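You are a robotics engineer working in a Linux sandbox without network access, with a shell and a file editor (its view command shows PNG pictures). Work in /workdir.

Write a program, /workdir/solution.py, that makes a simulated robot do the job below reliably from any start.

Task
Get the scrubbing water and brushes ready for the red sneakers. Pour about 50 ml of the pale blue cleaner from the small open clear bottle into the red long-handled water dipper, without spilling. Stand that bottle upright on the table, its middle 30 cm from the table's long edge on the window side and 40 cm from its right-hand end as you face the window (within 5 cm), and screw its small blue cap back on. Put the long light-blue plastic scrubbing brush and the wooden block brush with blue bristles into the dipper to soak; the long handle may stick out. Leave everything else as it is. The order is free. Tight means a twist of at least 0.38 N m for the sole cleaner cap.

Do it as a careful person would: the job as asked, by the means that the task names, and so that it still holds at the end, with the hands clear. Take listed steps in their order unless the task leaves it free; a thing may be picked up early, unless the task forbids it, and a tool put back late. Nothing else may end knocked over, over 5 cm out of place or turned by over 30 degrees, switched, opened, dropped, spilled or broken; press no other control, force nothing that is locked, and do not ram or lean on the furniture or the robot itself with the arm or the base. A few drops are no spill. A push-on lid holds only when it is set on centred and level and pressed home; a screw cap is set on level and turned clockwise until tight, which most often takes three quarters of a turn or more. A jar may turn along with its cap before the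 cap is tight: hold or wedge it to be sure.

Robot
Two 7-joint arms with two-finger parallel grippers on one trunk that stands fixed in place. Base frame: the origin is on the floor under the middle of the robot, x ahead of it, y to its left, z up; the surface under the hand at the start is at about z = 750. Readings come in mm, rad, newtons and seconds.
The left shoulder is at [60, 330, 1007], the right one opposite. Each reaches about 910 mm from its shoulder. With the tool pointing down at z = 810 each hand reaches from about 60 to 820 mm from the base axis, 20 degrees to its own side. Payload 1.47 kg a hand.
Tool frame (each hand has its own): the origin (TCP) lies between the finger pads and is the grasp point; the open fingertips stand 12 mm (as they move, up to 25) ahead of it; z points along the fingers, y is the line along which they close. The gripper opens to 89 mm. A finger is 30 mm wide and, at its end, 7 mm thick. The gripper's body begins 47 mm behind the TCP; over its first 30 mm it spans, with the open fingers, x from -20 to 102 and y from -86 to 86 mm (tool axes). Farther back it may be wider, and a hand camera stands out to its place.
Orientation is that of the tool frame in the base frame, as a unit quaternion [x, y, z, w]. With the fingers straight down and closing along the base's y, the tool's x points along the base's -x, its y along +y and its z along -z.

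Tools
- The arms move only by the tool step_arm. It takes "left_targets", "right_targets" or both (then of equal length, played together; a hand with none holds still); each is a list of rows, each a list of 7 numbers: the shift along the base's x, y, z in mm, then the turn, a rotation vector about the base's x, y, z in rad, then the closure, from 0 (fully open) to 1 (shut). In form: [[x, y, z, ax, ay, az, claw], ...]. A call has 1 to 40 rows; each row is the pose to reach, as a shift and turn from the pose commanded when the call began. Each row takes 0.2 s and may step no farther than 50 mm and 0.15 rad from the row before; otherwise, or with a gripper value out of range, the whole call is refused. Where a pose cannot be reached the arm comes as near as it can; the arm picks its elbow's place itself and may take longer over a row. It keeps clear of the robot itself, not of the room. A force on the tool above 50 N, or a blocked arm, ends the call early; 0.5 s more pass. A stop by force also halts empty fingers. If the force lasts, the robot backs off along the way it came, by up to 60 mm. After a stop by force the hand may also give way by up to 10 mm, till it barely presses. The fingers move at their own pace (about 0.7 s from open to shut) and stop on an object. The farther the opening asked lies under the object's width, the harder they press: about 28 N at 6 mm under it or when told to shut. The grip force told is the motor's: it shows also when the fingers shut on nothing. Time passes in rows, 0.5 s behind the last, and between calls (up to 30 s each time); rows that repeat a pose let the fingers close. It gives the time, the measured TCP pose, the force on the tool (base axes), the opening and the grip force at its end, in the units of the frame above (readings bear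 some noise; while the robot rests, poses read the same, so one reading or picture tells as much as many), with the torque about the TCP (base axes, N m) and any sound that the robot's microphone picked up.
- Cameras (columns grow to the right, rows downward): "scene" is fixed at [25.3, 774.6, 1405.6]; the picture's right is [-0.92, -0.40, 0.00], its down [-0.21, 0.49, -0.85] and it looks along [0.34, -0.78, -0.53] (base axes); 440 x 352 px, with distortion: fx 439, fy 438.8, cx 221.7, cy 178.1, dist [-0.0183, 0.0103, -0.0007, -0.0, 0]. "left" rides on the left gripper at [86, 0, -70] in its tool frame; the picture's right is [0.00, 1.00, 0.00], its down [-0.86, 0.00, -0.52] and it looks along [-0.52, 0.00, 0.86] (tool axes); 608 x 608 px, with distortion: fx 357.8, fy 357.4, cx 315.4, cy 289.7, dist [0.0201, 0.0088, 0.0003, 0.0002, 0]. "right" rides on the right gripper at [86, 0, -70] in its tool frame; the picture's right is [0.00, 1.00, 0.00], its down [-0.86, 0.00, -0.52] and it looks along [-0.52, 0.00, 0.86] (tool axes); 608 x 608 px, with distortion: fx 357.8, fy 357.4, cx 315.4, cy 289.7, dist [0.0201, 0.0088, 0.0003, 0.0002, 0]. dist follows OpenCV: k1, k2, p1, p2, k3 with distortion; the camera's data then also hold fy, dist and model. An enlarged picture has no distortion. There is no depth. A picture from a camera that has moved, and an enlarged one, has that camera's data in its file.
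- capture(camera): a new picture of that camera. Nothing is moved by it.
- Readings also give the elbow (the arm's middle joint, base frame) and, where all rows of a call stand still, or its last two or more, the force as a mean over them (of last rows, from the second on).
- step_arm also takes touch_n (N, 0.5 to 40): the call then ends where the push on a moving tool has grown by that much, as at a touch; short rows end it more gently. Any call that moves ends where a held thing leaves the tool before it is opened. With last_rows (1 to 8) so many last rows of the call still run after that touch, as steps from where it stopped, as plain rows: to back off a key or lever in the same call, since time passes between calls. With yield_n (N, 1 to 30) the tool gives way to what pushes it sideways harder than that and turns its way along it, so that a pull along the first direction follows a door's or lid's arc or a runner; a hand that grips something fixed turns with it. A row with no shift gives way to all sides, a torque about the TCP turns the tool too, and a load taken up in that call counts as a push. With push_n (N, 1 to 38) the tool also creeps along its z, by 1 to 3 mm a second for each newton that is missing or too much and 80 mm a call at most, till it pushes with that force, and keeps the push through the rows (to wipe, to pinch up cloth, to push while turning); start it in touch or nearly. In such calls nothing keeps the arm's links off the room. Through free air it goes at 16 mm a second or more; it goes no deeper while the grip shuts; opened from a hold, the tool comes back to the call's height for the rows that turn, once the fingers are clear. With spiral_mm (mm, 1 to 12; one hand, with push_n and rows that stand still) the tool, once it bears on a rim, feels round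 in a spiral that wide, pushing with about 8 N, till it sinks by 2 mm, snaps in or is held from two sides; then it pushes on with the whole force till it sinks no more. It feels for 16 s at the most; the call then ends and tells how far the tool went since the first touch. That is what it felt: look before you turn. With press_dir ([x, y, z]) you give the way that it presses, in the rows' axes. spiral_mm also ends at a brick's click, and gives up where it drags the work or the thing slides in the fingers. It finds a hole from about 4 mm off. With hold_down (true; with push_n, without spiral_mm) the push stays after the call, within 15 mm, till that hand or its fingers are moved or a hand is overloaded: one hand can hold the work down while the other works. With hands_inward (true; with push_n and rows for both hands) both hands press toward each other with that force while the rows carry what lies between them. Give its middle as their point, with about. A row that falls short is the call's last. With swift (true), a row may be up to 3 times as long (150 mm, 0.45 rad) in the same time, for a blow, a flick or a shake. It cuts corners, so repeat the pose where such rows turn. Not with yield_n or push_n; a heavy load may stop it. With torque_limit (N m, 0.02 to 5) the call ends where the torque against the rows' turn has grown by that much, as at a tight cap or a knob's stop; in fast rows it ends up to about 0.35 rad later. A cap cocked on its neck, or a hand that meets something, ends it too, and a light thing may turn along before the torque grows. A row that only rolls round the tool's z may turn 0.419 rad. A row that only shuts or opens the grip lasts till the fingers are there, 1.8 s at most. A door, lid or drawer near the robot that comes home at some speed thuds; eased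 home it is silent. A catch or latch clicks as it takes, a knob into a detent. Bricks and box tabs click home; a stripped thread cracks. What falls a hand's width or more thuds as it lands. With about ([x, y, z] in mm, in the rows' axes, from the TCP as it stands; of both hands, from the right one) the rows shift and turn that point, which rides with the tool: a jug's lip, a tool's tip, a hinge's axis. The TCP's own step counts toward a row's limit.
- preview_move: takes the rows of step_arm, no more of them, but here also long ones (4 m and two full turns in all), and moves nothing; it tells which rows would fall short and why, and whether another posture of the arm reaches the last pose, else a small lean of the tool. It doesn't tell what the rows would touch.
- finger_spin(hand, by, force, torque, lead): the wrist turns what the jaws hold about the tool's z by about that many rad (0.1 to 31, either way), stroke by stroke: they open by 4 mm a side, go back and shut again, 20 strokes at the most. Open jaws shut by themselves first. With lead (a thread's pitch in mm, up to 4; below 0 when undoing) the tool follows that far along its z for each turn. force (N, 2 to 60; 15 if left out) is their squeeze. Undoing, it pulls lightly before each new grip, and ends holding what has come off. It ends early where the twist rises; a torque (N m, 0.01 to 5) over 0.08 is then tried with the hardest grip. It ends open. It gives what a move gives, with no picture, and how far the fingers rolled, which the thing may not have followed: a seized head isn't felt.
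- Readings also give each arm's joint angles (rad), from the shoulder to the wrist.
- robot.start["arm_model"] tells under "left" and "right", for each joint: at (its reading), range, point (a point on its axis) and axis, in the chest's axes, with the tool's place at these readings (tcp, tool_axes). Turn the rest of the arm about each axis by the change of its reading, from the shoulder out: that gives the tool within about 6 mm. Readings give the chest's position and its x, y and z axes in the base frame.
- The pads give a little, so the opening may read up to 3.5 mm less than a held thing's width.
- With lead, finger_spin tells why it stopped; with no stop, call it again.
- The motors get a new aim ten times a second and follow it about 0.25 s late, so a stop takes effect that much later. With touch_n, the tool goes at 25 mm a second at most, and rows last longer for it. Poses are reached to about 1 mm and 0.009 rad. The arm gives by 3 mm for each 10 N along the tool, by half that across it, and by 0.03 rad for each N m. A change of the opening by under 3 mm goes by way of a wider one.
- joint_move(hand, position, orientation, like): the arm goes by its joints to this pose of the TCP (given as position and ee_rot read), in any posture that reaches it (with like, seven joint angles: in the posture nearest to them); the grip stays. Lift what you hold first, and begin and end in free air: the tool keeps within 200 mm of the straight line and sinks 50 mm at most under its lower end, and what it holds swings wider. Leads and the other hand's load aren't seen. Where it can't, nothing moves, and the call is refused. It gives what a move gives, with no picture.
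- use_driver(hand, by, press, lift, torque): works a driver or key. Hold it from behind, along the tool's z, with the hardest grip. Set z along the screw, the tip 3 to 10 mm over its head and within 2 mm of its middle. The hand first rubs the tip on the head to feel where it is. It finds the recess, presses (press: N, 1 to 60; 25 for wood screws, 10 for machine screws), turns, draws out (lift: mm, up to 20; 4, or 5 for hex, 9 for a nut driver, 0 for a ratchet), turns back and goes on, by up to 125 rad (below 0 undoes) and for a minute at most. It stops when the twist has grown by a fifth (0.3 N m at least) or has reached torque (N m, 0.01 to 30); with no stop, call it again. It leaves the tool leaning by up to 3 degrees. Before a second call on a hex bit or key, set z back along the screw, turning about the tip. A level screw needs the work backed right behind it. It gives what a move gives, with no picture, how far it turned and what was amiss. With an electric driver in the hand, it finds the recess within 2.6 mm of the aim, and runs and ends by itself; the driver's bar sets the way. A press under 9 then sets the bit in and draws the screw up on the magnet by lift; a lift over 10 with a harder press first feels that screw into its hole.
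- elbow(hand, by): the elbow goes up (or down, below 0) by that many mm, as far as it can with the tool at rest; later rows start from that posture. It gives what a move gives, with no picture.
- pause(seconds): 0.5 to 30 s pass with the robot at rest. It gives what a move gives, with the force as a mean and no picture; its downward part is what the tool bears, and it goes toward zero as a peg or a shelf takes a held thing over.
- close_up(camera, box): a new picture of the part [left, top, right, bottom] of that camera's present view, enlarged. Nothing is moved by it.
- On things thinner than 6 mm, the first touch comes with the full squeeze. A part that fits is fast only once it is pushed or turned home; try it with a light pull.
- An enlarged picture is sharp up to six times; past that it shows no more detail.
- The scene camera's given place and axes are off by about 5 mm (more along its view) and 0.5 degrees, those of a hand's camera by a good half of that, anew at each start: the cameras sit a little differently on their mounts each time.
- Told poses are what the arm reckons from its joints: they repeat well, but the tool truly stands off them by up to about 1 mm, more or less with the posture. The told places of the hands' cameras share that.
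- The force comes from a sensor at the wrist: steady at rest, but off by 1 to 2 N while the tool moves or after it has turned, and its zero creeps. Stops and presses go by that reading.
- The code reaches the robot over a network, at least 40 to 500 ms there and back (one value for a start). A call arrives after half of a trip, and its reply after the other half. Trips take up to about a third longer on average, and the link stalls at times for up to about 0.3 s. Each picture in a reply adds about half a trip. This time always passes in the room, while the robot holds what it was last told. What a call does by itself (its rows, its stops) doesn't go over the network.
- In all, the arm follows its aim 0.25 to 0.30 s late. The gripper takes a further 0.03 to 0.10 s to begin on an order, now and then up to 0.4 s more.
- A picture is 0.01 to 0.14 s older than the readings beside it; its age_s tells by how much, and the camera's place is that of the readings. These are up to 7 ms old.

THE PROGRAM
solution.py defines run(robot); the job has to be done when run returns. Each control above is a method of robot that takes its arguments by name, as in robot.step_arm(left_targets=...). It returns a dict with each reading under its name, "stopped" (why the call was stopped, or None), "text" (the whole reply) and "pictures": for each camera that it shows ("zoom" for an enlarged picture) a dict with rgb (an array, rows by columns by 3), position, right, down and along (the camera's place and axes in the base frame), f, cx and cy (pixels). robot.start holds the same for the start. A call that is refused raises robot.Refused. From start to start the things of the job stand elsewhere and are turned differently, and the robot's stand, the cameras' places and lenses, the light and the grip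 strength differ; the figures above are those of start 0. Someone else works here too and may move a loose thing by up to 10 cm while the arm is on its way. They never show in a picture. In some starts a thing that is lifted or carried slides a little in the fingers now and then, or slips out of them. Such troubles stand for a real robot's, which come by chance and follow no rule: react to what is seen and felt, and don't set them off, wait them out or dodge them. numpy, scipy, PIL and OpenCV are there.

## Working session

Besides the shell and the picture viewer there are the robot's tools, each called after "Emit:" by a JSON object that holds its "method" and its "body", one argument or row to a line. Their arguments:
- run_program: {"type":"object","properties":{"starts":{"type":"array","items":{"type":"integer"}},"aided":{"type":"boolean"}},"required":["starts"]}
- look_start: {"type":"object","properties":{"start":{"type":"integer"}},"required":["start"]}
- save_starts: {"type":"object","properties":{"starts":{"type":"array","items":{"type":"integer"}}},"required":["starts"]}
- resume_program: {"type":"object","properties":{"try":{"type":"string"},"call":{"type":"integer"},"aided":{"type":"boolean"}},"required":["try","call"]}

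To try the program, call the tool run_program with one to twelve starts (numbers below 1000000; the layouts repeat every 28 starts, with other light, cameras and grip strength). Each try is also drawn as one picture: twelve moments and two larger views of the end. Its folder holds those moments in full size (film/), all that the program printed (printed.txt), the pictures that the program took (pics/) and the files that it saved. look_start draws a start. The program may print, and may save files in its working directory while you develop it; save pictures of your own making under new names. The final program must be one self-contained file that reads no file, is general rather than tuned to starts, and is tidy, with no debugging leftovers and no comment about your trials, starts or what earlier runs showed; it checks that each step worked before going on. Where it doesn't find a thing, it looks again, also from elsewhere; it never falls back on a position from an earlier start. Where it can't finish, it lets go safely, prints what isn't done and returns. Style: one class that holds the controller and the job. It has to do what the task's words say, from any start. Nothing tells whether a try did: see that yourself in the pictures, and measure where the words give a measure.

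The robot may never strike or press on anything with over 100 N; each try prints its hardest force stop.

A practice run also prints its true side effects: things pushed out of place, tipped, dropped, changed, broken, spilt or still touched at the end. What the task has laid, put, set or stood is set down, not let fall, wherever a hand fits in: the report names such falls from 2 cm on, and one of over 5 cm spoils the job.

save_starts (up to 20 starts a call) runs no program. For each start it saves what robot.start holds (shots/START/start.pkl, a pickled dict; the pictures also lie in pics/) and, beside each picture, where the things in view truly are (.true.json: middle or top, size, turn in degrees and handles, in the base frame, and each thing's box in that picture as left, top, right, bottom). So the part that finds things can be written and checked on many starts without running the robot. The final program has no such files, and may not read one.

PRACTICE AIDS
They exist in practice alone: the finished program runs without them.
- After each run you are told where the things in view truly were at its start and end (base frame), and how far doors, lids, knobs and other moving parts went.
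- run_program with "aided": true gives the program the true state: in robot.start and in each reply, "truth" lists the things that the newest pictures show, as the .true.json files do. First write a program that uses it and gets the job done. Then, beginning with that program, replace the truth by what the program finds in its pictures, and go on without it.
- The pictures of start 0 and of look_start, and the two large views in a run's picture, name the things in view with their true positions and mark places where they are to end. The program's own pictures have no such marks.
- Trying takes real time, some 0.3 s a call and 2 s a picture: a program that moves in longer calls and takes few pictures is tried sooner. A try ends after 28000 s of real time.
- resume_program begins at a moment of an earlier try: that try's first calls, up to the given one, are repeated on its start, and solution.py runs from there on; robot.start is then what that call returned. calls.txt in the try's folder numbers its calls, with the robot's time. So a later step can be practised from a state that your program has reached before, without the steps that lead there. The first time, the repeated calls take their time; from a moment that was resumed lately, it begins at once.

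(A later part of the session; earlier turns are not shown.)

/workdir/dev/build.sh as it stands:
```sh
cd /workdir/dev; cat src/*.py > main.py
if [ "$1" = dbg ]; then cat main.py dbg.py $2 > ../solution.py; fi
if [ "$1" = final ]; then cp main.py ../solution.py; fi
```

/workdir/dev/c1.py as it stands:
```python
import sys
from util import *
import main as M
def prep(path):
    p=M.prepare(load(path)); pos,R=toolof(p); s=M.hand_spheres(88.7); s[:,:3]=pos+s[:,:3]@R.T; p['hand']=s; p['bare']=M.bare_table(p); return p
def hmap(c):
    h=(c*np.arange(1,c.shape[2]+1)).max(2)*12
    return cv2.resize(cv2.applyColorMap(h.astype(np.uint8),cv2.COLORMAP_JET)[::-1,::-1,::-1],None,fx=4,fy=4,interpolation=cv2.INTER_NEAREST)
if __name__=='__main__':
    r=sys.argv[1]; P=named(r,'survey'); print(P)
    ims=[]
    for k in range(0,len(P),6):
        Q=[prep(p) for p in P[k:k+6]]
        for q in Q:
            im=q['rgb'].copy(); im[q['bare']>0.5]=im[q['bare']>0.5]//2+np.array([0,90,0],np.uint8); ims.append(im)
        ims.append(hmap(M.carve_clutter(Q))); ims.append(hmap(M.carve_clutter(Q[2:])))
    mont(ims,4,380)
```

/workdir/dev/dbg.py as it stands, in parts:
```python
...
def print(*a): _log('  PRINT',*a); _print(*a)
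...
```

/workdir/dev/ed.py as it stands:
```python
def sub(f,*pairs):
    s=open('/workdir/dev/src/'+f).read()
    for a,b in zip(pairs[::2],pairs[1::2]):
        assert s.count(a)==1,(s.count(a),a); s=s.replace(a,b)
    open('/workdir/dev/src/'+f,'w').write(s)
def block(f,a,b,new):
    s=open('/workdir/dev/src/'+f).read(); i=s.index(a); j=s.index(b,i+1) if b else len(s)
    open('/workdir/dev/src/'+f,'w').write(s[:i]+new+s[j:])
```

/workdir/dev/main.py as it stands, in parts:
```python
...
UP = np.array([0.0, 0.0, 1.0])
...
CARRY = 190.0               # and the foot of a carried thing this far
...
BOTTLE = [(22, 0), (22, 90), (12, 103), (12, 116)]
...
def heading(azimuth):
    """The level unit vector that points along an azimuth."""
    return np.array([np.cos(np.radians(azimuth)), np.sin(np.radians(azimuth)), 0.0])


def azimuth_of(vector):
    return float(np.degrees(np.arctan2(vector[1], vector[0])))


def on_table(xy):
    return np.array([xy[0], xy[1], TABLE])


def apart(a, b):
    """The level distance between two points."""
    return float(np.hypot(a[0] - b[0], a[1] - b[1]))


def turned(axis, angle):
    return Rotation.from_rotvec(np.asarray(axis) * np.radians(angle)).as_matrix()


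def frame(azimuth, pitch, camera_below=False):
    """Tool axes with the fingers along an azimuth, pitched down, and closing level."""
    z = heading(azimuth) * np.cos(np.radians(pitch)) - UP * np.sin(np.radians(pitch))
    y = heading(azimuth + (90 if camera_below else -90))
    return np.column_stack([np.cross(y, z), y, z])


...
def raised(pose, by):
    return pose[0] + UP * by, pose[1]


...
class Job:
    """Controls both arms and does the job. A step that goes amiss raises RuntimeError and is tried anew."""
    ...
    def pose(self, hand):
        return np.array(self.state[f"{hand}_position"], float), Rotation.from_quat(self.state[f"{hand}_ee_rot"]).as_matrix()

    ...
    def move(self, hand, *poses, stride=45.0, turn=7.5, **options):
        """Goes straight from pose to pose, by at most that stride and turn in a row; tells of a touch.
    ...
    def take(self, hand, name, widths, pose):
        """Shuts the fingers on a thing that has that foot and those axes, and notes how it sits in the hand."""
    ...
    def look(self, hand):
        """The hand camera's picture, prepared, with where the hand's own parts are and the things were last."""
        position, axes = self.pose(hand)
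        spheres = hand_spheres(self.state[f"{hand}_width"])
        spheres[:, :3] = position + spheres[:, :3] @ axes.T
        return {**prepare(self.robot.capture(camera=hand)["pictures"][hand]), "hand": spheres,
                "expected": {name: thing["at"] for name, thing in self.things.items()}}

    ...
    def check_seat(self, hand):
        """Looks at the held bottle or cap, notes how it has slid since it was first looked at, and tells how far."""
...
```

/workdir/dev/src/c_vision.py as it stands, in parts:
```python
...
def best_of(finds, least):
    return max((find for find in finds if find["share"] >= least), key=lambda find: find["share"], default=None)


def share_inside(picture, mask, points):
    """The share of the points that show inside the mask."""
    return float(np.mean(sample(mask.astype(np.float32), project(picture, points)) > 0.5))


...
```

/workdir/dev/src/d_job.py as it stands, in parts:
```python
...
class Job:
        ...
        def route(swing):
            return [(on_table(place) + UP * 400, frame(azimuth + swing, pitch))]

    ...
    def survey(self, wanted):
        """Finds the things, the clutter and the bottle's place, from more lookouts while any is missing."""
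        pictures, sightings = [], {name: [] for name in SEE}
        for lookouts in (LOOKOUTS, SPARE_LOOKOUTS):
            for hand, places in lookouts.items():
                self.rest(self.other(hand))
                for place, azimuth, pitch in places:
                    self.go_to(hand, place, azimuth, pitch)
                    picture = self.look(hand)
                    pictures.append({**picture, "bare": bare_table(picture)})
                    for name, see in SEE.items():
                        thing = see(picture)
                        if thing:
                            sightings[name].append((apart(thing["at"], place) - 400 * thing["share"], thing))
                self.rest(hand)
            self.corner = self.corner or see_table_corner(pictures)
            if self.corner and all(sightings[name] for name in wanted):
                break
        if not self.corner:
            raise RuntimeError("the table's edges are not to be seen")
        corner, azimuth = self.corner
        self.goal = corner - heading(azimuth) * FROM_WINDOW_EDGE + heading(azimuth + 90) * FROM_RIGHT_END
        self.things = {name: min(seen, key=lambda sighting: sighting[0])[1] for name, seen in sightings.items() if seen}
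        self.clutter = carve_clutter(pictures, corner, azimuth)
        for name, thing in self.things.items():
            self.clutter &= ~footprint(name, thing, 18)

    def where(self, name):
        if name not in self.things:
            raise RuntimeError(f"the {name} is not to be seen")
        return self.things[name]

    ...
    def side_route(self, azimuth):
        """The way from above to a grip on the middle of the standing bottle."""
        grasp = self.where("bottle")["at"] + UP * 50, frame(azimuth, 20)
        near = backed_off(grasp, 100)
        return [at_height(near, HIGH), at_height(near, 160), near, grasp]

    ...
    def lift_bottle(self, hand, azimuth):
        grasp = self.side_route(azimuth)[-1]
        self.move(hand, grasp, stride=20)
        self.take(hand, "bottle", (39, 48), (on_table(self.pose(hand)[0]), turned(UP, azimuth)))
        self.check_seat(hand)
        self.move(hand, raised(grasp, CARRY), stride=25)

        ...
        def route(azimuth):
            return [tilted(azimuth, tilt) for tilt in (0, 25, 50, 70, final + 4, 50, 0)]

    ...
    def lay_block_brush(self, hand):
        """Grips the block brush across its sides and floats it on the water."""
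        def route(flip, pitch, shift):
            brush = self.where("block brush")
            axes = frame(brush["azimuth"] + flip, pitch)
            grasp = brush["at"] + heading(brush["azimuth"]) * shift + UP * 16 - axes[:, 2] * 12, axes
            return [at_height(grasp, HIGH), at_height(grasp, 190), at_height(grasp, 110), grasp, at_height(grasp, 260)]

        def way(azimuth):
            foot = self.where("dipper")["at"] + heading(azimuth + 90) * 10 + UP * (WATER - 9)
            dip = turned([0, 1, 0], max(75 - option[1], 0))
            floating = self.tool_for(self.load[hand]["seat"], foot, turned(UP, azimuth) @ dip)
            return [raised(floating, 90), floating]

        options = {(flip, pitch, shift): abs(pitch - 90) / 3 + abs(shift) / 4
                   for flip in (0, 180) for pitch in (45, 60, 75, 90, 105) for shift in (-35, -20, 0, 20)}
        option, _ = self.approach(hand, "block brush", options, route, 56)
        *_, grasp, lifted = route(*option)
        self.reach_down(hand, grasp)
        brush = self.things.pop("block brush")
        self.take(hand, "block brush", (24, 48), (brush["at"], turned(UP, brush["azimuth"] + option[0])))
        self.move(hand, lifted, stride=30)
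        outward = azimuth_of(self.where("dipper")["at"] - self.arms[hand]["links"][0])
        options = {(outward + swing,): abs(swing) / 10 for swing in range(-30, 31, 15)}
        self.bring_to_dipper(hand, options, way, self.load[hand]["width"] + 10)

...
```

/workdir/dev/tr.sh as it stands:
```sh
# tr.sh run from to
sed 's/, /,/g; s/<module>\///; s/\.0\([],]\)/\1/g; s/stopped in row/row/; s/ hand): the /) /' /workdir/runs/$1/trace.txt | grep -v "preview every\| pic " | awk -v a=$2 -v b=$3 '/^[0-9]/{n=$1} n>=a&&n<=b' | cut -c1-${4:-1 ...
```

```bash
cd /workdir/dev; cat > x5.py <<'E'
def _run(robot):
    J=Job(robot); h='right'
    J.move(h,raised(J.pose(h),-10),stride=5)
    J.take(h,'bottle',(39,48),(on_table(J.pose(h)[0]),turned(UP,azimuth_of(J.pose(h)[1][:,2])))); J.check_seat(h)
    try: J.move(h,raised(J.pose(h),CARRY),stride=25); J.check_seat(h)
    except RuntimeError as e: print(e)
    J.look(h); J.look('left')
E
sh build.sh dbg x5.py
```

```text
(no output)
```

Emit:
{"method": "resume_program", "body": {
  "try": "024_start103",
  "call": 20,
  "aided": true
}}

```text
start 103: the program ran to its end; ended at 44 s after 6 calls; force stops 0; side effects: none; picture: runs/026_start103/film.png
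truly, at the start (base frame, mm): sole cleaner bottle middle [582.0, -157.0, 808.0], turned -43.0 degrees; red water dipper middle [318.0, -41.0, 812.0], turned -125.0 degrees; right table top top [556.0, -380.0, 750.0], turned -90.0 degrees; blue scrubbing brush middle [339.0, 197.0, 765.0], turned -111.0 degrees; blue-bristled block brush middle [245.0, 120.0, 771.0], turned -90.0 degrees; soap pump middle [449.0, 102.0, 912.0], slid to -0.0 (shut 0.0, open 10.0); pump top middle [448.0, 106.0, 823.0], turned -90.0 degrees; white spray cap middle [539.0, 68.0, 867.0], turned -102.0 degrees; white cleaner spray button middle [542.0, 111.0, 856.0], slid to -0.0 (shut 0.0, open 4.0); clear spray cap middle [542.0, 111.0, 848.0], turned -90.0 degrees; soap pump bottle middle [448.0, 106.0, 813.0], turned -90.0 degrees; phone middle [346.0, -352.0, 755.0], turned -95.0 degrees; sole cleaner cap middle [470.0, -230.0, 757.0], turned -90.0 degrees; waterproofing spray can middle [539.0, 68.0, 805.0], turned -102.0 degrees; white cleaner spray middle [542.0, 111.0, 798.0], turned -90.0 degrees
truly, at the end (base frame, mm): sole cleaner bottle middle [569.0, -151.0, 808.0], turned -49.0 degrees; red water dipper middle [318.0, -41.0, 812.0], turned -125.0 degrees; right table top top [556.0, -380.0, 750.0], turned -90.0 degrees; blue scrubbing brush middle [339.0, 197.0, 765.0], turned -111.0 degrees; blue-bristled block brush middle [245.0, 120.0, 771.0], turned -90.0 degrees; white spray cap middle [539.0, 68.0, 867.0], turned -102.0 degrees; sole cleaner cap middle [470.0, -230.0, 757.0], turned -90.0 degrees; left red sneaker middle [704.0, 6.0, 834.0], turned 5.0 degrees; waterproofing spray can middle [539.0, 68.0, 805.0], turned -102.0 degrees; white cleaner spray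 button middle [542.0, 111.0, 856.0], slid to -0.0 (shut 0.0, open 4.0); clear spray cap middle [542.0, 111.0, 848.0], turned -90.0 degrees; soap pump middle [449.0, 102.0, 912.0], slid to -0.0 (shut 0.0, open 10.0); glass jar middle [615.0, -415.0, 836.0], turned -90.0 degrees; pump top middle [448.0, 106.0, 823.0], turned -90.0 degrees; white cleaner spray middle [542.0, 111.0, 798.0], turned -90.0 degrees; soap pump bottle middle [448.0, 106.0, 813.0], turned -90.0 degrees
truly, parts that move: soap pump slides from 0 (shut) to 10 (open) mm: -0 at the start, -0 to -0 on the way, -0 at the end; white cleaner spray button slides from 0 (shut) to 4 (open) mm: -0 at the start, -0 to -0 on the way, -0 at the end
the bottle slipped out of the right hand
```

```bash
cd /workdir/dev; cut -c1-250 ../runs/026_start103/trace.txt | tail -n +6
```

```text
1 36.3 <module>/_run/move r [581.0, -153.4, 789.2] F [0.7, 1.0, -1.1] T [0.06, -0.03, 0.02] w 88.8 0.0 q [0.2, 0.5, -0.2, 2.2, 2.0, 1.1, -2.7]  
2 38.4 _run/take/grip r [580.8, -153.4, 789.4] F [0.8, 0.9, -0.8] T [0.05, 0.0, 0.03] w 42.4 27.7 q [0.2, 0.5, -0.2, 2.2, 2.0, 1.1, -2.7]  
3 pic 0 right _run/check_seat/look
      TRUE bottle [580.0, -155.0, 808.0] yaw -43.0 tilt 0 [750.0, 866.0]
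     see_slide ('bottle', [-0.7, 2.0, 0.9, -0.2, -0.3], 0.83) (0.4s)
4 42.2 <module>/_run/move r [579.8, -153.5, 972.3] F [0.6, 0.9, -0.7] T [0.06, -0.02, 0.03] w 0.0 20.0 q [0.3, 0.1, -0.2, 2.3, 1.8, 0.9, -2.3] STOP stopped in row 8 (right hand): the held thing left the tool; the commanded pose is now the measured on
  PRINT the bottle slipped out of the right hand
5 pic 1 right <module>/_run/look
      TRUE bottle [569.0, -151.0, 808.0] yaw -49.0 tilt 0 [750.0, 866.0]
6 pic 2 left <module>/_run/look
```

```bash
cd /workdir/dev; sed -i 's/stride=25/stride=12/' x5.py; sh build.sh dbg x5.py
```

```text
(no output)
```

Emit:
{"method": "resume_program", "body": {
  "try": "024_start103",
  "call": 20,
  "aided": true
}}

```text
start 103: the program ran to its end; ended at 46 s after 7 calls; force stops 0; side effects: sole cleaner is still touched; picture: runs/027_start103/film.png
truly, at the start (base frame, mm): sole cleaner bottle middle [582.0, -157.0, 808.0], turned -43.0 degrees; red water dipper middle [318.0, -41.0, 812.0], turned -125.0 degrees; right table top top [556.0, -380.0, 750.0], turned -90.0 degrees; blue scrubbing brush middle [339.0, 197.0, 765.0], turned -111.0 degrees; blue-bristled block brush middle [245.0, 120.0, 771.0], turned -90.0 degrees; soap pump middle [449.0, 102.0, 912.0], slid to -0.0 (shut 0.0, open 10.0); pump top middle [448.0, 106.0, 823.0], turned -90.0 degrees; white spray cap middle [539.0, 68.0, 867.0], turned -102.0 degrees; white cleaner spray button middle [542.0, 111.0, 856.0], slid to -0.0 (shut 0.0, open 4.0); clear spray cap middle [542.0, 111.0, 848.0], turned -90.0 degrees; soap pump bottle middle [448.0, 106.0, 813.0], turned -90.0 degrees; phone middle [346.0, -352.0, 755.0], turned -95.0 degrees; sole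 cleaner cap middle [470.0, -230.0, 757.0], turned -90.0 degrees; waterproofing spray can middle [539.0, 68.0, 805.0], turned -102.0 degrees; white cleaner spray middle [542.0, 111.0, 798.0], turned -90.0 degrees
truly, at the end (base frame, mm): sole cleaner bottle middle [580.0, -156.0, 998.0], turned -43.0 degrees; red water dipper middle [318.0, -41.0, 812.0], turned -125.0 degrees; right table top top [556.0, -380.0, 750.0], turned -90.0 degrees; blue scrubbing brush middle [339.0, 197.0, 765.0], turned -111.0 degrees; blue-bristled block brush middle [245.0, 120.0, 771.0], turned -90.0 degrees; white spray cap middle [539.0, 68.0, 867.0], turned -102.0 degrees; sole cleaner cap middle [470.0, -230.0, 757.0], turned -90.0 degrees; left red sneaker middle [704.0, 6.0, 834.0], turned 5.0 degrees; waterproofing spray can middle [539.0, 68.0, 805.0], turned -102.0 degrees; white cleaner spray button middle [542.0, 111.0, 856.0], slid to -0.0 (shut 0.0, open 4.0); soap pump middle [449.0, 102.0, 912.0], slid to -0.0 (shut 0.0, open 10.0); clear spray cap middle [542.0, 111.0, 848.0], turned -90.0 degrees; glass jar middle [615.0, -415.0, 836.0], turned -90.0 degrees; pump top middle [448.0, 106.0, 823.0], turned -90.0 degrees; white cleaner spray middle [542.0, 111.0, 798.0], turned -90.0 degrees; soap pump bottle middle [448.0, 106.0, 813.0], turned -90.0 degrees
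truly, parts that move: soap pump slides from 0 (shut) to 10 (open) mm: -0 at the start, -0 to -0 on the way, -0 at the end; white cleaner spray button slides from 0 (shut) to 4 (open) mm: -0 at the start, -0 to -0 on the way, -0 at the end
```

```bash
cd /workdir/dev; cut -c1-250 ../runs/027_start103/trace.txt | tail -n +6
```

```text
1 36.3 <module>/_run/move r [581.0, -153.4, 789.2] F [0.7, 1.0, -1.1] T [0.06, -0.03, 0.02] w 88.8 0.0 q [0.2, 0.5, -0.2, 2.2, 2.0, 1.1, -2.7]  
2 38.4 _run/take/grip r [580.8, -153.4, 789.4] F [0.8, 0.9, -0.8] T [0.05, 0.0, 0.03] w 42.4 27.7 q [0.2, 0.5, -0.2, 2.2, 2.0, 1.1, -2.7]  
3 pic 0 right _run/check_seat/look
      TRUE bottle [580.0, -155.0, 808.0] yaw -43.0 tilt 0 [750.0, 866.0]
     see_slide ('bottle', [-0.7, 2.0, 0.9, -0.2, -0.3], 0.83) (0.4s)
4 43.6 <module>/_run/move r [580.4, -154.1, 979.3] F [0.7, 1.0, -2.2] T [0.07, -0.04, 0.01] w 42.4 27.8 q [0.3, 0.0, -0.2, 2.3, 1.7, 0.9, -2.3]  
5 pic 1 right _run/check_seat/look
      TRUE bottle [580.0, -156.0, 999.0] yaw -43.0 tilt 0 [941.0, 1057.0]
     see_slide ('bottle', [-0.5, 2.1, 3.6, -0.2, -0.1], 0.79) (0.4s)
6 pic 2 right <module>/_run/look
      TRUE bottle [580.0, -156.0, 998.0] yaw -43.0 tilt 0 [940.0, 1056.0]
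7 pic 3 left <module>/_run/look
```

```bash
cd /workdir/dev; cat > e.py <<'E'
from ed import *
sub('d_job.py',
'"""The way from above to a grip on the middle of the standing bottle."""\n        grasp = self.where("bottle")["at"] + UP * 50,','"""The way from above to a grip on the middle of the standing bottle\'s body."""\n        grasp = self.where("bottle")["at"] + UP * BOTTLE[1][1] / 2,',
'self.move(hand, raised(grasp, CARRY), stride=25)','self.move(hand, raised(grasp, CARRY), stride=12)',
'''                        thing = see(picture)
                        if thing:
                            sightings[name].append((apart(thing["at"], place) - 400 * thing["share"], thing))
''','''                        thing = see(picture)
                        if thing:
                            sightings[name].append({**thing, "share": thing["share"] - apart(thing["at"], place) / 400})
''',
'self.things = {name: min(seen, key=lambda sighting: sighting[0])[1] for name, seen in sightings.items() if seen}',
'self.things = {name: agreed(seen) for name, seen in sightings.items() if seen}')
sub('c_vision.py','''def share_inside(''','''def agreed(finds):
    """The best find, at the mean place of those that agree with it."""
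    best = best_of(finds, -np.inf)
    return {**best, "at": np.mean([find["at"] for find in finds if apart(find["at"], best["at"]) < 20], axis=0)}


def share_inside(''')
E
python e.py; sh build.sh dbg; python fake.py 024 2>&1 | sed 's/Poured.*//; s/The cap.*//' | tr '\n' ' ' | sed 's/ \(1[01][0-9] \[\)/\n\1/g' | cut -c1-300
```

```text
100 [ 716 -106] [ 519 -231] [407  15] [388 198] [295 120] [ 657 -218]  pour_cl 60 50 c15  pour 100 c0  stand_b 44 c1   pick_ca 60 90 c0  hold_bo -23 c1   lay_blo 0 90 0 c4  bring_t -47 c0  lay_lon 80 20 c0  bring_t -47 c0
101 [ 607 -159] [ 519 -231] [407  15] [387 197] [295 121] [ 660 -217]  pour_cl 67 25 c0  pour 97 c0  stand_b 44 c2   pick_ca 60 90 c0  hold_bo -23 c1   lay_blo 0 90 0 c6  bring_t -47 c0  lay_lon 80 20 c1  bring_t -47 c0
102 [ 701 -156] [ 519 -226] [407  17] [389 198] [298 122] [ 661 -222]  pour_cl 47 50 c3  pour 107 c0  stand_b 42 c1   pick_ca 60 90 c0  hold_bo -13 c0   lay_blo 0 90 20 c4  bring_t -42 c0  lay_lon 90 20 c0  bring_t -42 c1
103 [ 631 -155] [ 522 -231] [408  16] [388 197] [297 123] [ 660 -215]  pour_cl 58 50 c0  pour 98 c0  stand_b 44 c1   pick_ca 60 90 c0  hold_bo -23 c1   lay_blo 0 90 20 c4  bring_t -47 c0  lay_lon 80 20 c0  bring_t -47 c0
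104 [ 707 -140] [ 518 -231] [406  16] [388 200] [295 124] [ 654 -213]  pour_cl 50 50 c0  pour 100 c0  stand_b 52 c1   pick_ca 60 90 c0  hold_bo -23 c1   lay_blo 0 90 0 c4  bring_t -47 c0  lay_lon 80 20 c0  bring_t -47 c0
105 [ 606 -103] [ 521 -232] [408  17] [388 198] [294 120] [ 659 -216]  pour_cl 69 25 c0  pour 109 c0  stand_b 49 c6   pick_ca 75 90 c0  hold_bo -20 c2   lay_blo 0 90 0 c5  bring_t -41 c0  lay_lon 80 20 c1  bring_t -41 c0
106 [ 658 -153] [ 518 -228] [408  15] [388 195] [295 117] [ 652 -212]  pour_cl 52 50 c0  pour 92 c0  stand_b 47 c0   pick_ca 60 90 c0  hold_bo -23 c22   lay_blo 0 90 0 c3  bring_t -46 c0  lay_lon 90 5 c5  bring_t -31 c1   MISS left [ 390.2    2.8 1060. ] [[0.6 0.9 0.2 0.5 0.1 2.6 0.3]] 
107 [ 679 -142] [ 521 -230] [408  13] [391 196] [303 121] [ 659 -215]  pour_cl 54 50 c0  pour 94 c0  stand_b 47 c1   pick_ca 60 90 c0  hold_bo -25 c21   lay_blo 0 90 20 c5  bring_t -51 c0  lay_lon 70 5 c0  bring_t -51 c0
108 [ 728 -140] [ 519 -233] [405  15] [386 198] [294 121] [ 661 -223]  pour_cl 49 50 c0  pour 99 c0  stand_b 43 c1   pick_ca 60 90 c0  hold_bo -23 c1   lay_blo 0 90 0 c5  bring_t -47 c0  lay_lon 80 20 c0  bring_t -47 c0
109 [ 619 -151] [ 521 -229] [408  15] [388 198] [292 117] [ 645 -222]  pour_cl 56 50 c0  pour 96 c0  stand_b 42 c0   pick_ca 60 90 c0  hold_bo -19 c0   lay_blo 0 90 0 c6  bring_t -38 c0  lay_lon 90 5 c3  bring_t -68 c1   MISS left [ 466.8   56.2 1060. ] [[ 0.9  0.9 -0.4  0.6 -0.2  2.4 -0.8]] 
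110 [ 724 -140] [ 520 -230] [408  14] [389 196] [298 119] [ 656 -220]  pour_cl 49 50 c0  pour 99 c0  stand_b 43 c2   pick_ca 60 90 c0  hold_bo -23 c1   lay_blo 0 90 20 c6  bring_t -47 c0  lay_lon 80 20 c0  bring_t -47 c0
111 [ 592 -134] [ 519 -231] [406  15] [389 198] [298 121] [ 660 -216]  pour_cl 70 50 c0  pour 100 c0  stand_b 44 c1   pick_ca 60 90 c0  hold_bo -23 c1   lay_blo 0 90 20 c6  bring_t -47 c0  lay_lon 80 20 c0  bring_t -47 c0
```

```bash
cd /workdir/dev; cat > e.py <<'E'
from ed import *
sub('d_job.py',
'''        def route(flip, pitch, shift):
            brush = self.where("block brush")
            axes = frame(brush["azimuth"] + flip, pitch)
            grasp = brush["at"] + heading(brush["azimuth"]) * shift + UP * 16 - axes[:, 2] * 12, axes
''','''        def route(flip, pitch, shift, lean):
            brush = self.where("block brush")
            along = heading(brush["azimuth"])
            axes = turned(along, lean) @ frame(brush["azimuth"] + flip, pitch)
            grasp = brush["at"] + along * shift + UP * (16 + abs(lean) / 4) - axes[:, 2] * 12, axes
''',
'''        options = {(flip, pitch, shift): abs(pitch - 90) / 3 + abs(shift) / 4
                   for flip in (0, 180) for pitch in (45, 60, 75, 90, 105) for shift in (-35, -20, 0, 20)}
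''','''        options = {(flip, pitch, shift, lean): abs(pitch - 90) / 3 + abs(shift) / 4 + abs(lean)
                   for flip in (0, 180) for pitch in range(45, 106, 15)
                   for shift in (-35, -20, 0, 20) for lean in (-14, 0, 14)}
''',
'''(brush["at"], turned(UP, brush["azimuth"] + option[0])))''','''(brush["at"], grasp[1] @ frame(0, option[1]).T))''')
E
python e.py; cat x4.py; sh build.sh dbg x4.py
```

```text
def _run(robot):
    J=Job(robot); J.clear_hands()
    for n in ('block brush','long brush'): J.attempt(lambda:J.soak(n),['dipper',n])
```

Emit:
{"method": "resume_program", "body": {
  "try": "020_start26",
  "call": 250,
  "aided": true
}}

```text
start 26: the program ran to its end; ended at 456 s after 59 calls; force stops 0; side effects: none; picture: runs/028_start26/film.png
truly, at the start (base frame, mm): sole cleaner bottle middle [671.0, -139.0, 808.0], turned -96.0 degrees; red water dipper middle [318.0, -41.0, 812.0], turned -125.0 degrees; right table top top [556.0, -380.0, 750.0], turned -90.0 degrees; blue scrubbing brush middle [339.0, 197.0, 765.0], turned -111.0 degrees; blue-bristled block brush middle [245.0, 120.0, 771.0], turned -90.0 degrees; soap pump middle [449.0, 102.0, 912.0], slid to -0.0 (shut 0.0, open 10.0); pump top middle [448.0, 106.0, 823.0], turned -90.0 degrees; white spray cap middle [539.0, 68.0, 867.0], turned -102.0 degrees; white cleaner spray button middle [542.0, 111.0, 856.0], slid to -0.0 (shut 0.0, open 4.0); clear spray cap middle [542.0, 111.0, 848.0], turned -90.0 degrees; soap pump bottle middle [448.0, 106.0, 813.0], turned -90.0 degrees; waterproofing spray can middle [539.0, 68.0, 805.0], turned -102.0 degrees; white cleaner spray middle [542.0, 111.0, 798.0], turned -90.0 degrees
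truly, at the end (base frame, mm): sole cleaner bottle middle [600.0, -214.0, 808.0], turned -103.0 degrees; red water dipper middle [325.0, -43.0, 812.0], turned -124.0 degrees; right table top top [556.0, -380.0, 750.0], turned -90.0 degrees; blue scrubbing brush middle [325.0, 16.0, 868.0], turned 160.0 degrees; blue-bristled block brush middle [362.0, 35.0, 817.0], turned 1.0 degrees; soap pump middle [449.0, 102.0, 912.0], slid to -0.0 (shut 0.0, open 10.0); pump top middle [448.0, 106.0, 823.0], turned -90.0 degrees; small spray bottle trigger middle [789.0, -521.0, 930.0], turned to -0.0 degrees (shut 0.0, open 20.0); glass jar middle [615.0, -415.0, 836.0], turned -90.0 degrees; white spray cap middle [539.0, 68.0, 867.0], turned -102.0 degrees; sole cleaner cap middle [600.0, -214.0, 862.0], turned 135.0 degrees; soap pump bottle middle [448.0, 106.0, 813.0], turned -90.0 degrees; white cleaner spray button middle [542.0, 111.0, 856.0], slid to -0.0 (shut 0.0, open 4.0); clear spray cap middle [542.0, 111.0, 848.0], turned -90.0 degrees; waterproofing spray can middle [539.0, 68.0, 805.0], turned -102.0 degrees; small spray bottle middle [800.0, -550.0, 862.0], turned -70.0 degrees
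truly, parts that move: soap pump slides from 0 (shut) to 10 (open) mm: -0 at the start, -0 to -0 on the way, -0 at the end; white cleaner spray button slides from 0 (shut) to 4 (open) mm: -0 at the start, -0 to -0 on the way, -0 at the end; small spray bottle trigger turns from 0 (shut) to 20 (open) degrees: -0 at the start, -0 to -0 on the way, -0 at the end
The block brush is in the dipper.
The long brush is in the dipper.
```

```bash
cd /workdir/dev; sh tr.sh 028_start26 1 52 170 | grep -v "rate_routes (\[0\|choose \[0\]"
```

```text
1 347.3 clear_hands/clear_hand/grip r [560.2,-439.1,1149.9] F [-0.6,-0.6,0.2] T [0.08,-0.08,0.03] w 88.4 0.0 q [-0.3,-0.3,0,2,0.2,0.9,-0.3]  
2 348.5 clear_hand/rise/move l [256.5,136.7,1059.3] F [0.1,0,0.1] T [0,0.02,-0.01] w 88.8 0.0 q [0.6,-0.7,0.1,2.4,0.1,1.5,2.1]  
3 349.4 clear_hands/clear_hand/grip l [256.1,136.7,1060.3] F [0.1,-0.2,-0.1] T [0.03,0.02,0] w 88.8 0.1 q [0.6,-0.7,0.1,2.4,0.1,1.5,2.1]  
4 353.3 rest/go_to/choose l [350.1,210.3,1149.4] F [0,-0.5,0.5] T [0.07,0.02,0.04] w 88.8 0.0 q [0.2,-1,0,2.4,0.2,1.2,-0.4]  
5 356.7 survey/go_to/choose r [339.9,-199.4,1149.6] F [-1.1,-1.1,0] T [0.16,-0.22,-0.03] w 88.4 0.1 q [0.6,-0.5,-0.1,2,-0,1.7,-2.7]  
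7 362.3 survey/go_to/choose r [560.2,-130,1149.5] F [-0.6,-0.5,0] T [0.06,-0.1,0.03] w 88.4 0.0 q [0.4,-0.2,0.1,1.9,-0.3,0.9,0.6]  
9 364.7 survey/go_to/choose r [559.8,-440.3,1150.2] F [-0.5,-0.5,0.2] T [0.05,-0.07,0.03] w 88.4 0.1 q [-0.3,-0.3,0,2,0.2,0.9,-0.4]  
11 368.3 survey/go_to/choose l [349.8,129.8,1149.9] F [0.1,0.6,-0.2] T [-0.08,0.05,0.04] w 88.8 0.0 q [0.5,-0.4,0.1,1.9,0,1.6,-2.6]  
13 373.3 survey/go_to/choose l [519.9,100.4,1149.8] F [0.3,-0.2,0.4] T [0.01,0.06,0.02] w 88.8 0.0 q [0.3,-0.2,0.2,1.9,-0.3,1,0.6]  
15 375.8 survey/go_to/choose l [349.9,210.2,1149.7] F [0.2,-0.2,0.8] T [0.05,0.07,0.02] w 88.8 0.1 q [0.2,-1,0,2.4,0.2,1.2,-0.4]  
     survey ({'bottle': {'at': [601.5,-214.7,750],'foot': [601.4,-215,743],'share': 0.76},'cap': {'at': [602,-236.6,750],'foot': [602,-236.6,750],'share': 0.71,'hollow': 
17 377.8 look_into_dipper/go_to/choose l [311.2,66.7,1149.9] F [0.2,-0.4,0.2] T [0.03,0.03,0.02] w 88.8 0.0 q [0.6,-0.8,0.1,2.4,0.2,1,-0.1]  
     still_there ('dipper',True,{'at': [361.2,17.2,750],'foot': [361.2,17.2,746.4],'share': 0.96}) (0.1s)
     see_soaking ('block brush',None) (0.0s)
     see_soaking ('block brush',None) (0.0s)
     rate_routes ([13.3,14.8,21.6,23.7],[1,-0.7,0.1,2.4,-0.3,1.3,-1]) (0.6s)
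19 380.5 lay_block_brush/approach/choose l [244.9,81.3,1059.4] F [0.4,0.1,0] T [-0.03,0.08,-0.02] w 88.8 0.0 q [1,-0.7,0.1,2.4,-0.3,1.3,-1]  
     choose [180,105,-35,-14] (0.6s)
21 385.9 approach/move/move l [246.1,80.8,940.2] F [0,0.1,-0.1] T [-0.02,0,0] w 55.4 0.1 q [1,-0.6,0.2,2.7,-0.3,1,-0.9]  
     still_there ('block brush',True,{'at': [268.3,108.8,750],'azimuth': 55.1,'share': 0.87}) (0.0s)
23 389.9 approach/move/move l [244.1,78.8,860.4] F [0,-0.1,-0.1] T [0.01,-0.01,0] w 55.4 0.0 q [0.9,-0.4,0.2,2.8,-0.4,0.7,-0.7]  
     still_there ('block brush',True,{'at': [266.2,107.6,750],'azimuth': 56.3,'share': 0.83}) (0.0s)
25 392.1 reach_down/move/move l [242.5,77.9,825.8] F [-0.1,-0.1,0.1] T [0.01,-0.01,0.01] w 56.1 0.1 q [0.9,-0.3,0.3,2.8,-0.5,0.6,-0.6]  
26 394.7 lay_block_brush/reach_down/move l [243.2,77,781.8] F [-0.4,1.9,5.6] T [0.08,0.15,-0.04] w 56.1 0.9 q [0.7,-0.1,0.3,2.8,-0.8,0.4,-0.4]  
27 396.4 lay_block_brush/take/grip l [243.4,76.2,782.1] F [-0.8,0.7,6.7] T [0.07,0.07,0] w 34.6 28.2 q [0.7,-0.1,0.3,2.8,-0.8,0.4,-0.4]  
28 406.1 lay_block_brush/move/move l [242.4,79.2,1008.8] F [-0.1,0.1,-0.5] T [-0.03,0.01,-0.01] w 34.6 28.1 q [1,-0.7,0.2,2.5,-0.3,1.2,-0.9]  
30 409.6 bring_to_dipper/choose/move l [326.4,52.7,1010] F [-0.3,-0.2,-0.5] T [0.04,-0.07,0.01] w 34.6 27.5 q [0.7,-0.4,0.1,2.3,0.1,1.1,-0]  
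     choose [-46.1] (0.1s)
      TRUE dipper [322,-43,812] yaw -125.0 tilt 0 [750,874]
      TRUE block [301,79,987] yaw -45.0 tilt 21 [947,1028]
     still_there ('dipper',True,{'at': [363.7,16.6,750],'foot': [363.7,16.6,747.1],'share': 0.78}) (0.1s)
32 412.3 lay_block_brush/bring_to_dipper/move l [402.4,0.1,927] F [-0.6,0,-0.8] T [0.02,-0.11,-0.02] w 34.6 27.5 q [0.6,0.3,0.2,1.8,-0,1.3,0]  
33 415.9 lay_block_brush/bring_to_dipper/move l [401.9,-0.1,860] F [-1.1,0.5,0.4] T [-0.02,-0.04,0.02] w 34.6 27.6 q [0.7,0.3,0.1,1.9,-0,1.2,-0] STOP row 15 (left) force 
34 416.9 bring_to_dipper/let_go/grip l [401.5,-0.4,860.4] F [-1.9,-0.4,1.2] T [-0.01,-0.07,0] w 44.6 0.1 q [0.7,0.3,0.1,1.9,-0,1.2,-0]  
35 418.7 lay_block_brush/bring_to_dipper/move l [402.4,0.5,920.5] F [-0.2,0,0] T [0,-0.03,-0.01] w 44.9 0.1 q [0.7,0.3,0.1,1.8,-0,1.3,-0]  
36 420.1 bring_to_dipper/rise/move l [402.1,0.6,1059.5] F [0.1,0.1,0] T [-0.02,0.03,0.01] w 44.6 0.1 q [0.7,0.2,0.1,1.5,-0,1.7,-0]  
37 422.2 look_into_dipper/go_to/choose l [314.7,67.4,1150.3] F [0,-0.2,0.6] T [0.04,0.03,0.06] w 44.6 0.0 q [0.6,-0.8,0.1,2.4,0.2,1,-0.1]  
      TRUE dipper [325,-43,812] yaw -124.0 tilt 0 [750,874]
      TRUE block [369,20,818] yaw -15.0 tilt 100 [797,839]
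     still_there ('dipper',True,{'at': [367.4,15.8,750],'foot': [367.4,15.8,746.7],'share': 0.96}) (0.3s)
     see_soaking ('block brush',{'at': [372.5,31.2,750],'azimuth': 165.3}) (0.0s)
  PRINT The block brush is in the dipper.
     still_there ('dipper',True,{'at': [367.5,15.8,750],'foot': [367.5,15.8,746.7],'share': 0.96}) (0.1s)
     see_soaking ('block brush',{'at': [372.2,30.9,750],'azimuth': 165.4}) (0.0s)
     see_soaking ('block brush',{'at': [372.2,30.9,750],'azimuth': 165.4}) (0.0s)
     see_soaking ('long brush',None) (0.0s)
     rate_routes ([1.1,1.7,1.7,4.5],[0.5,-0.5,0.1,2.3,-0.3,1.5,1.9]) (0.2s)
40 426.3 lay_long_brush/approach/choose l [340.5,198,1059.3] F [0.3,0,0.1] T [-0.03,0.06,0.02] w 44.6 0.1 q [0.5,-0.5,0.2,2.3,-0.3,1.5,1.9]  
     choose [80,20] (0.2s)
42 427.9 lay_long_brush/approach/move l [339.9,198.6,970.6] F [0,-0.2,0.4] T [-0.02,0.02,0.01] w 46.9 0.1 q [0.5,-0.5,0.2,2.5,-0.3,1.2,1.9]  
     still_there ('long brush',True,{'at': [338.8,197.4,750],'azimuth': 69.2,'share': 0.93}) (0.0s)
44 429.1 lay_long_brush/approach/move l [339.2,197.4,910] F [0.4,-0.4,0.7] T [-0.01,0.07,0.03] w 46.5 0.0 q [0.4,-0.4,0.2,2.6,-0.3,1,2]  
     still_there ('long brush',True,{'at': [338.7,197.5,750],'azimuth': 69.3,'share': 0.94}) (0.0s)
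46 430.7 lay_long_brush/reach_down/move l [330.4,174.9,822.8] F [0.2,-0.1,0.7] T [-0.02,0.04,0.01] w 46.9 0.1 q [0.4,-0.2,0.2,2.8,-0.2,0.7,2]  
47 433.1 lay_long_brush/reach_down/move l [330,174.7,778.5] F [0.1,-0.1,-0.1] T [0.01,0.01,0] w 46.5 0.0 q [0.4,-0.1,0.2,2.8,-0.3,0.5,2.1]  
48 434.8 lay_long_brush/take/grip l [330.1,174.7,778.6] F [0,0,0] T [-0.01,-0.02,-0.02] w 22.1 27.6 q [0.4,-0.1,0.2,2.8,-0.3,0.5,2.1]  
49 437.0 soak/lay_long_brush/move l [329.6,175.9,1009] F [0.1,0.1,-0.8] T [-0.03,0.02,-0.01] w 22.1 28.1 q [0.5,-0.5,0.1,2.4,-0.1,1.3,1.8]  
51 440.6 bring_to_dipper/choose/move l [319.4,27,1010.1] F [-0.2,-0.1,-0.4] T [0.05,0,-0.01] w 22.1 28.5 q [0.9,-0.3,0,2.3,-0.1,1.1,0.7]  
     choose [345.4] (0.1s)
      TRUE long [342,21,995] yaw 165.0 tilt 5 [970,1020]
     still_there ('dipper',True,{'at': [365,16.8,750],'foot': [365,16.8,747.6],'share': 0.67}) (0.2s)
```

```bash
cd /workdir/dev; sh build.sh dbg
```

```text
(no output)
```

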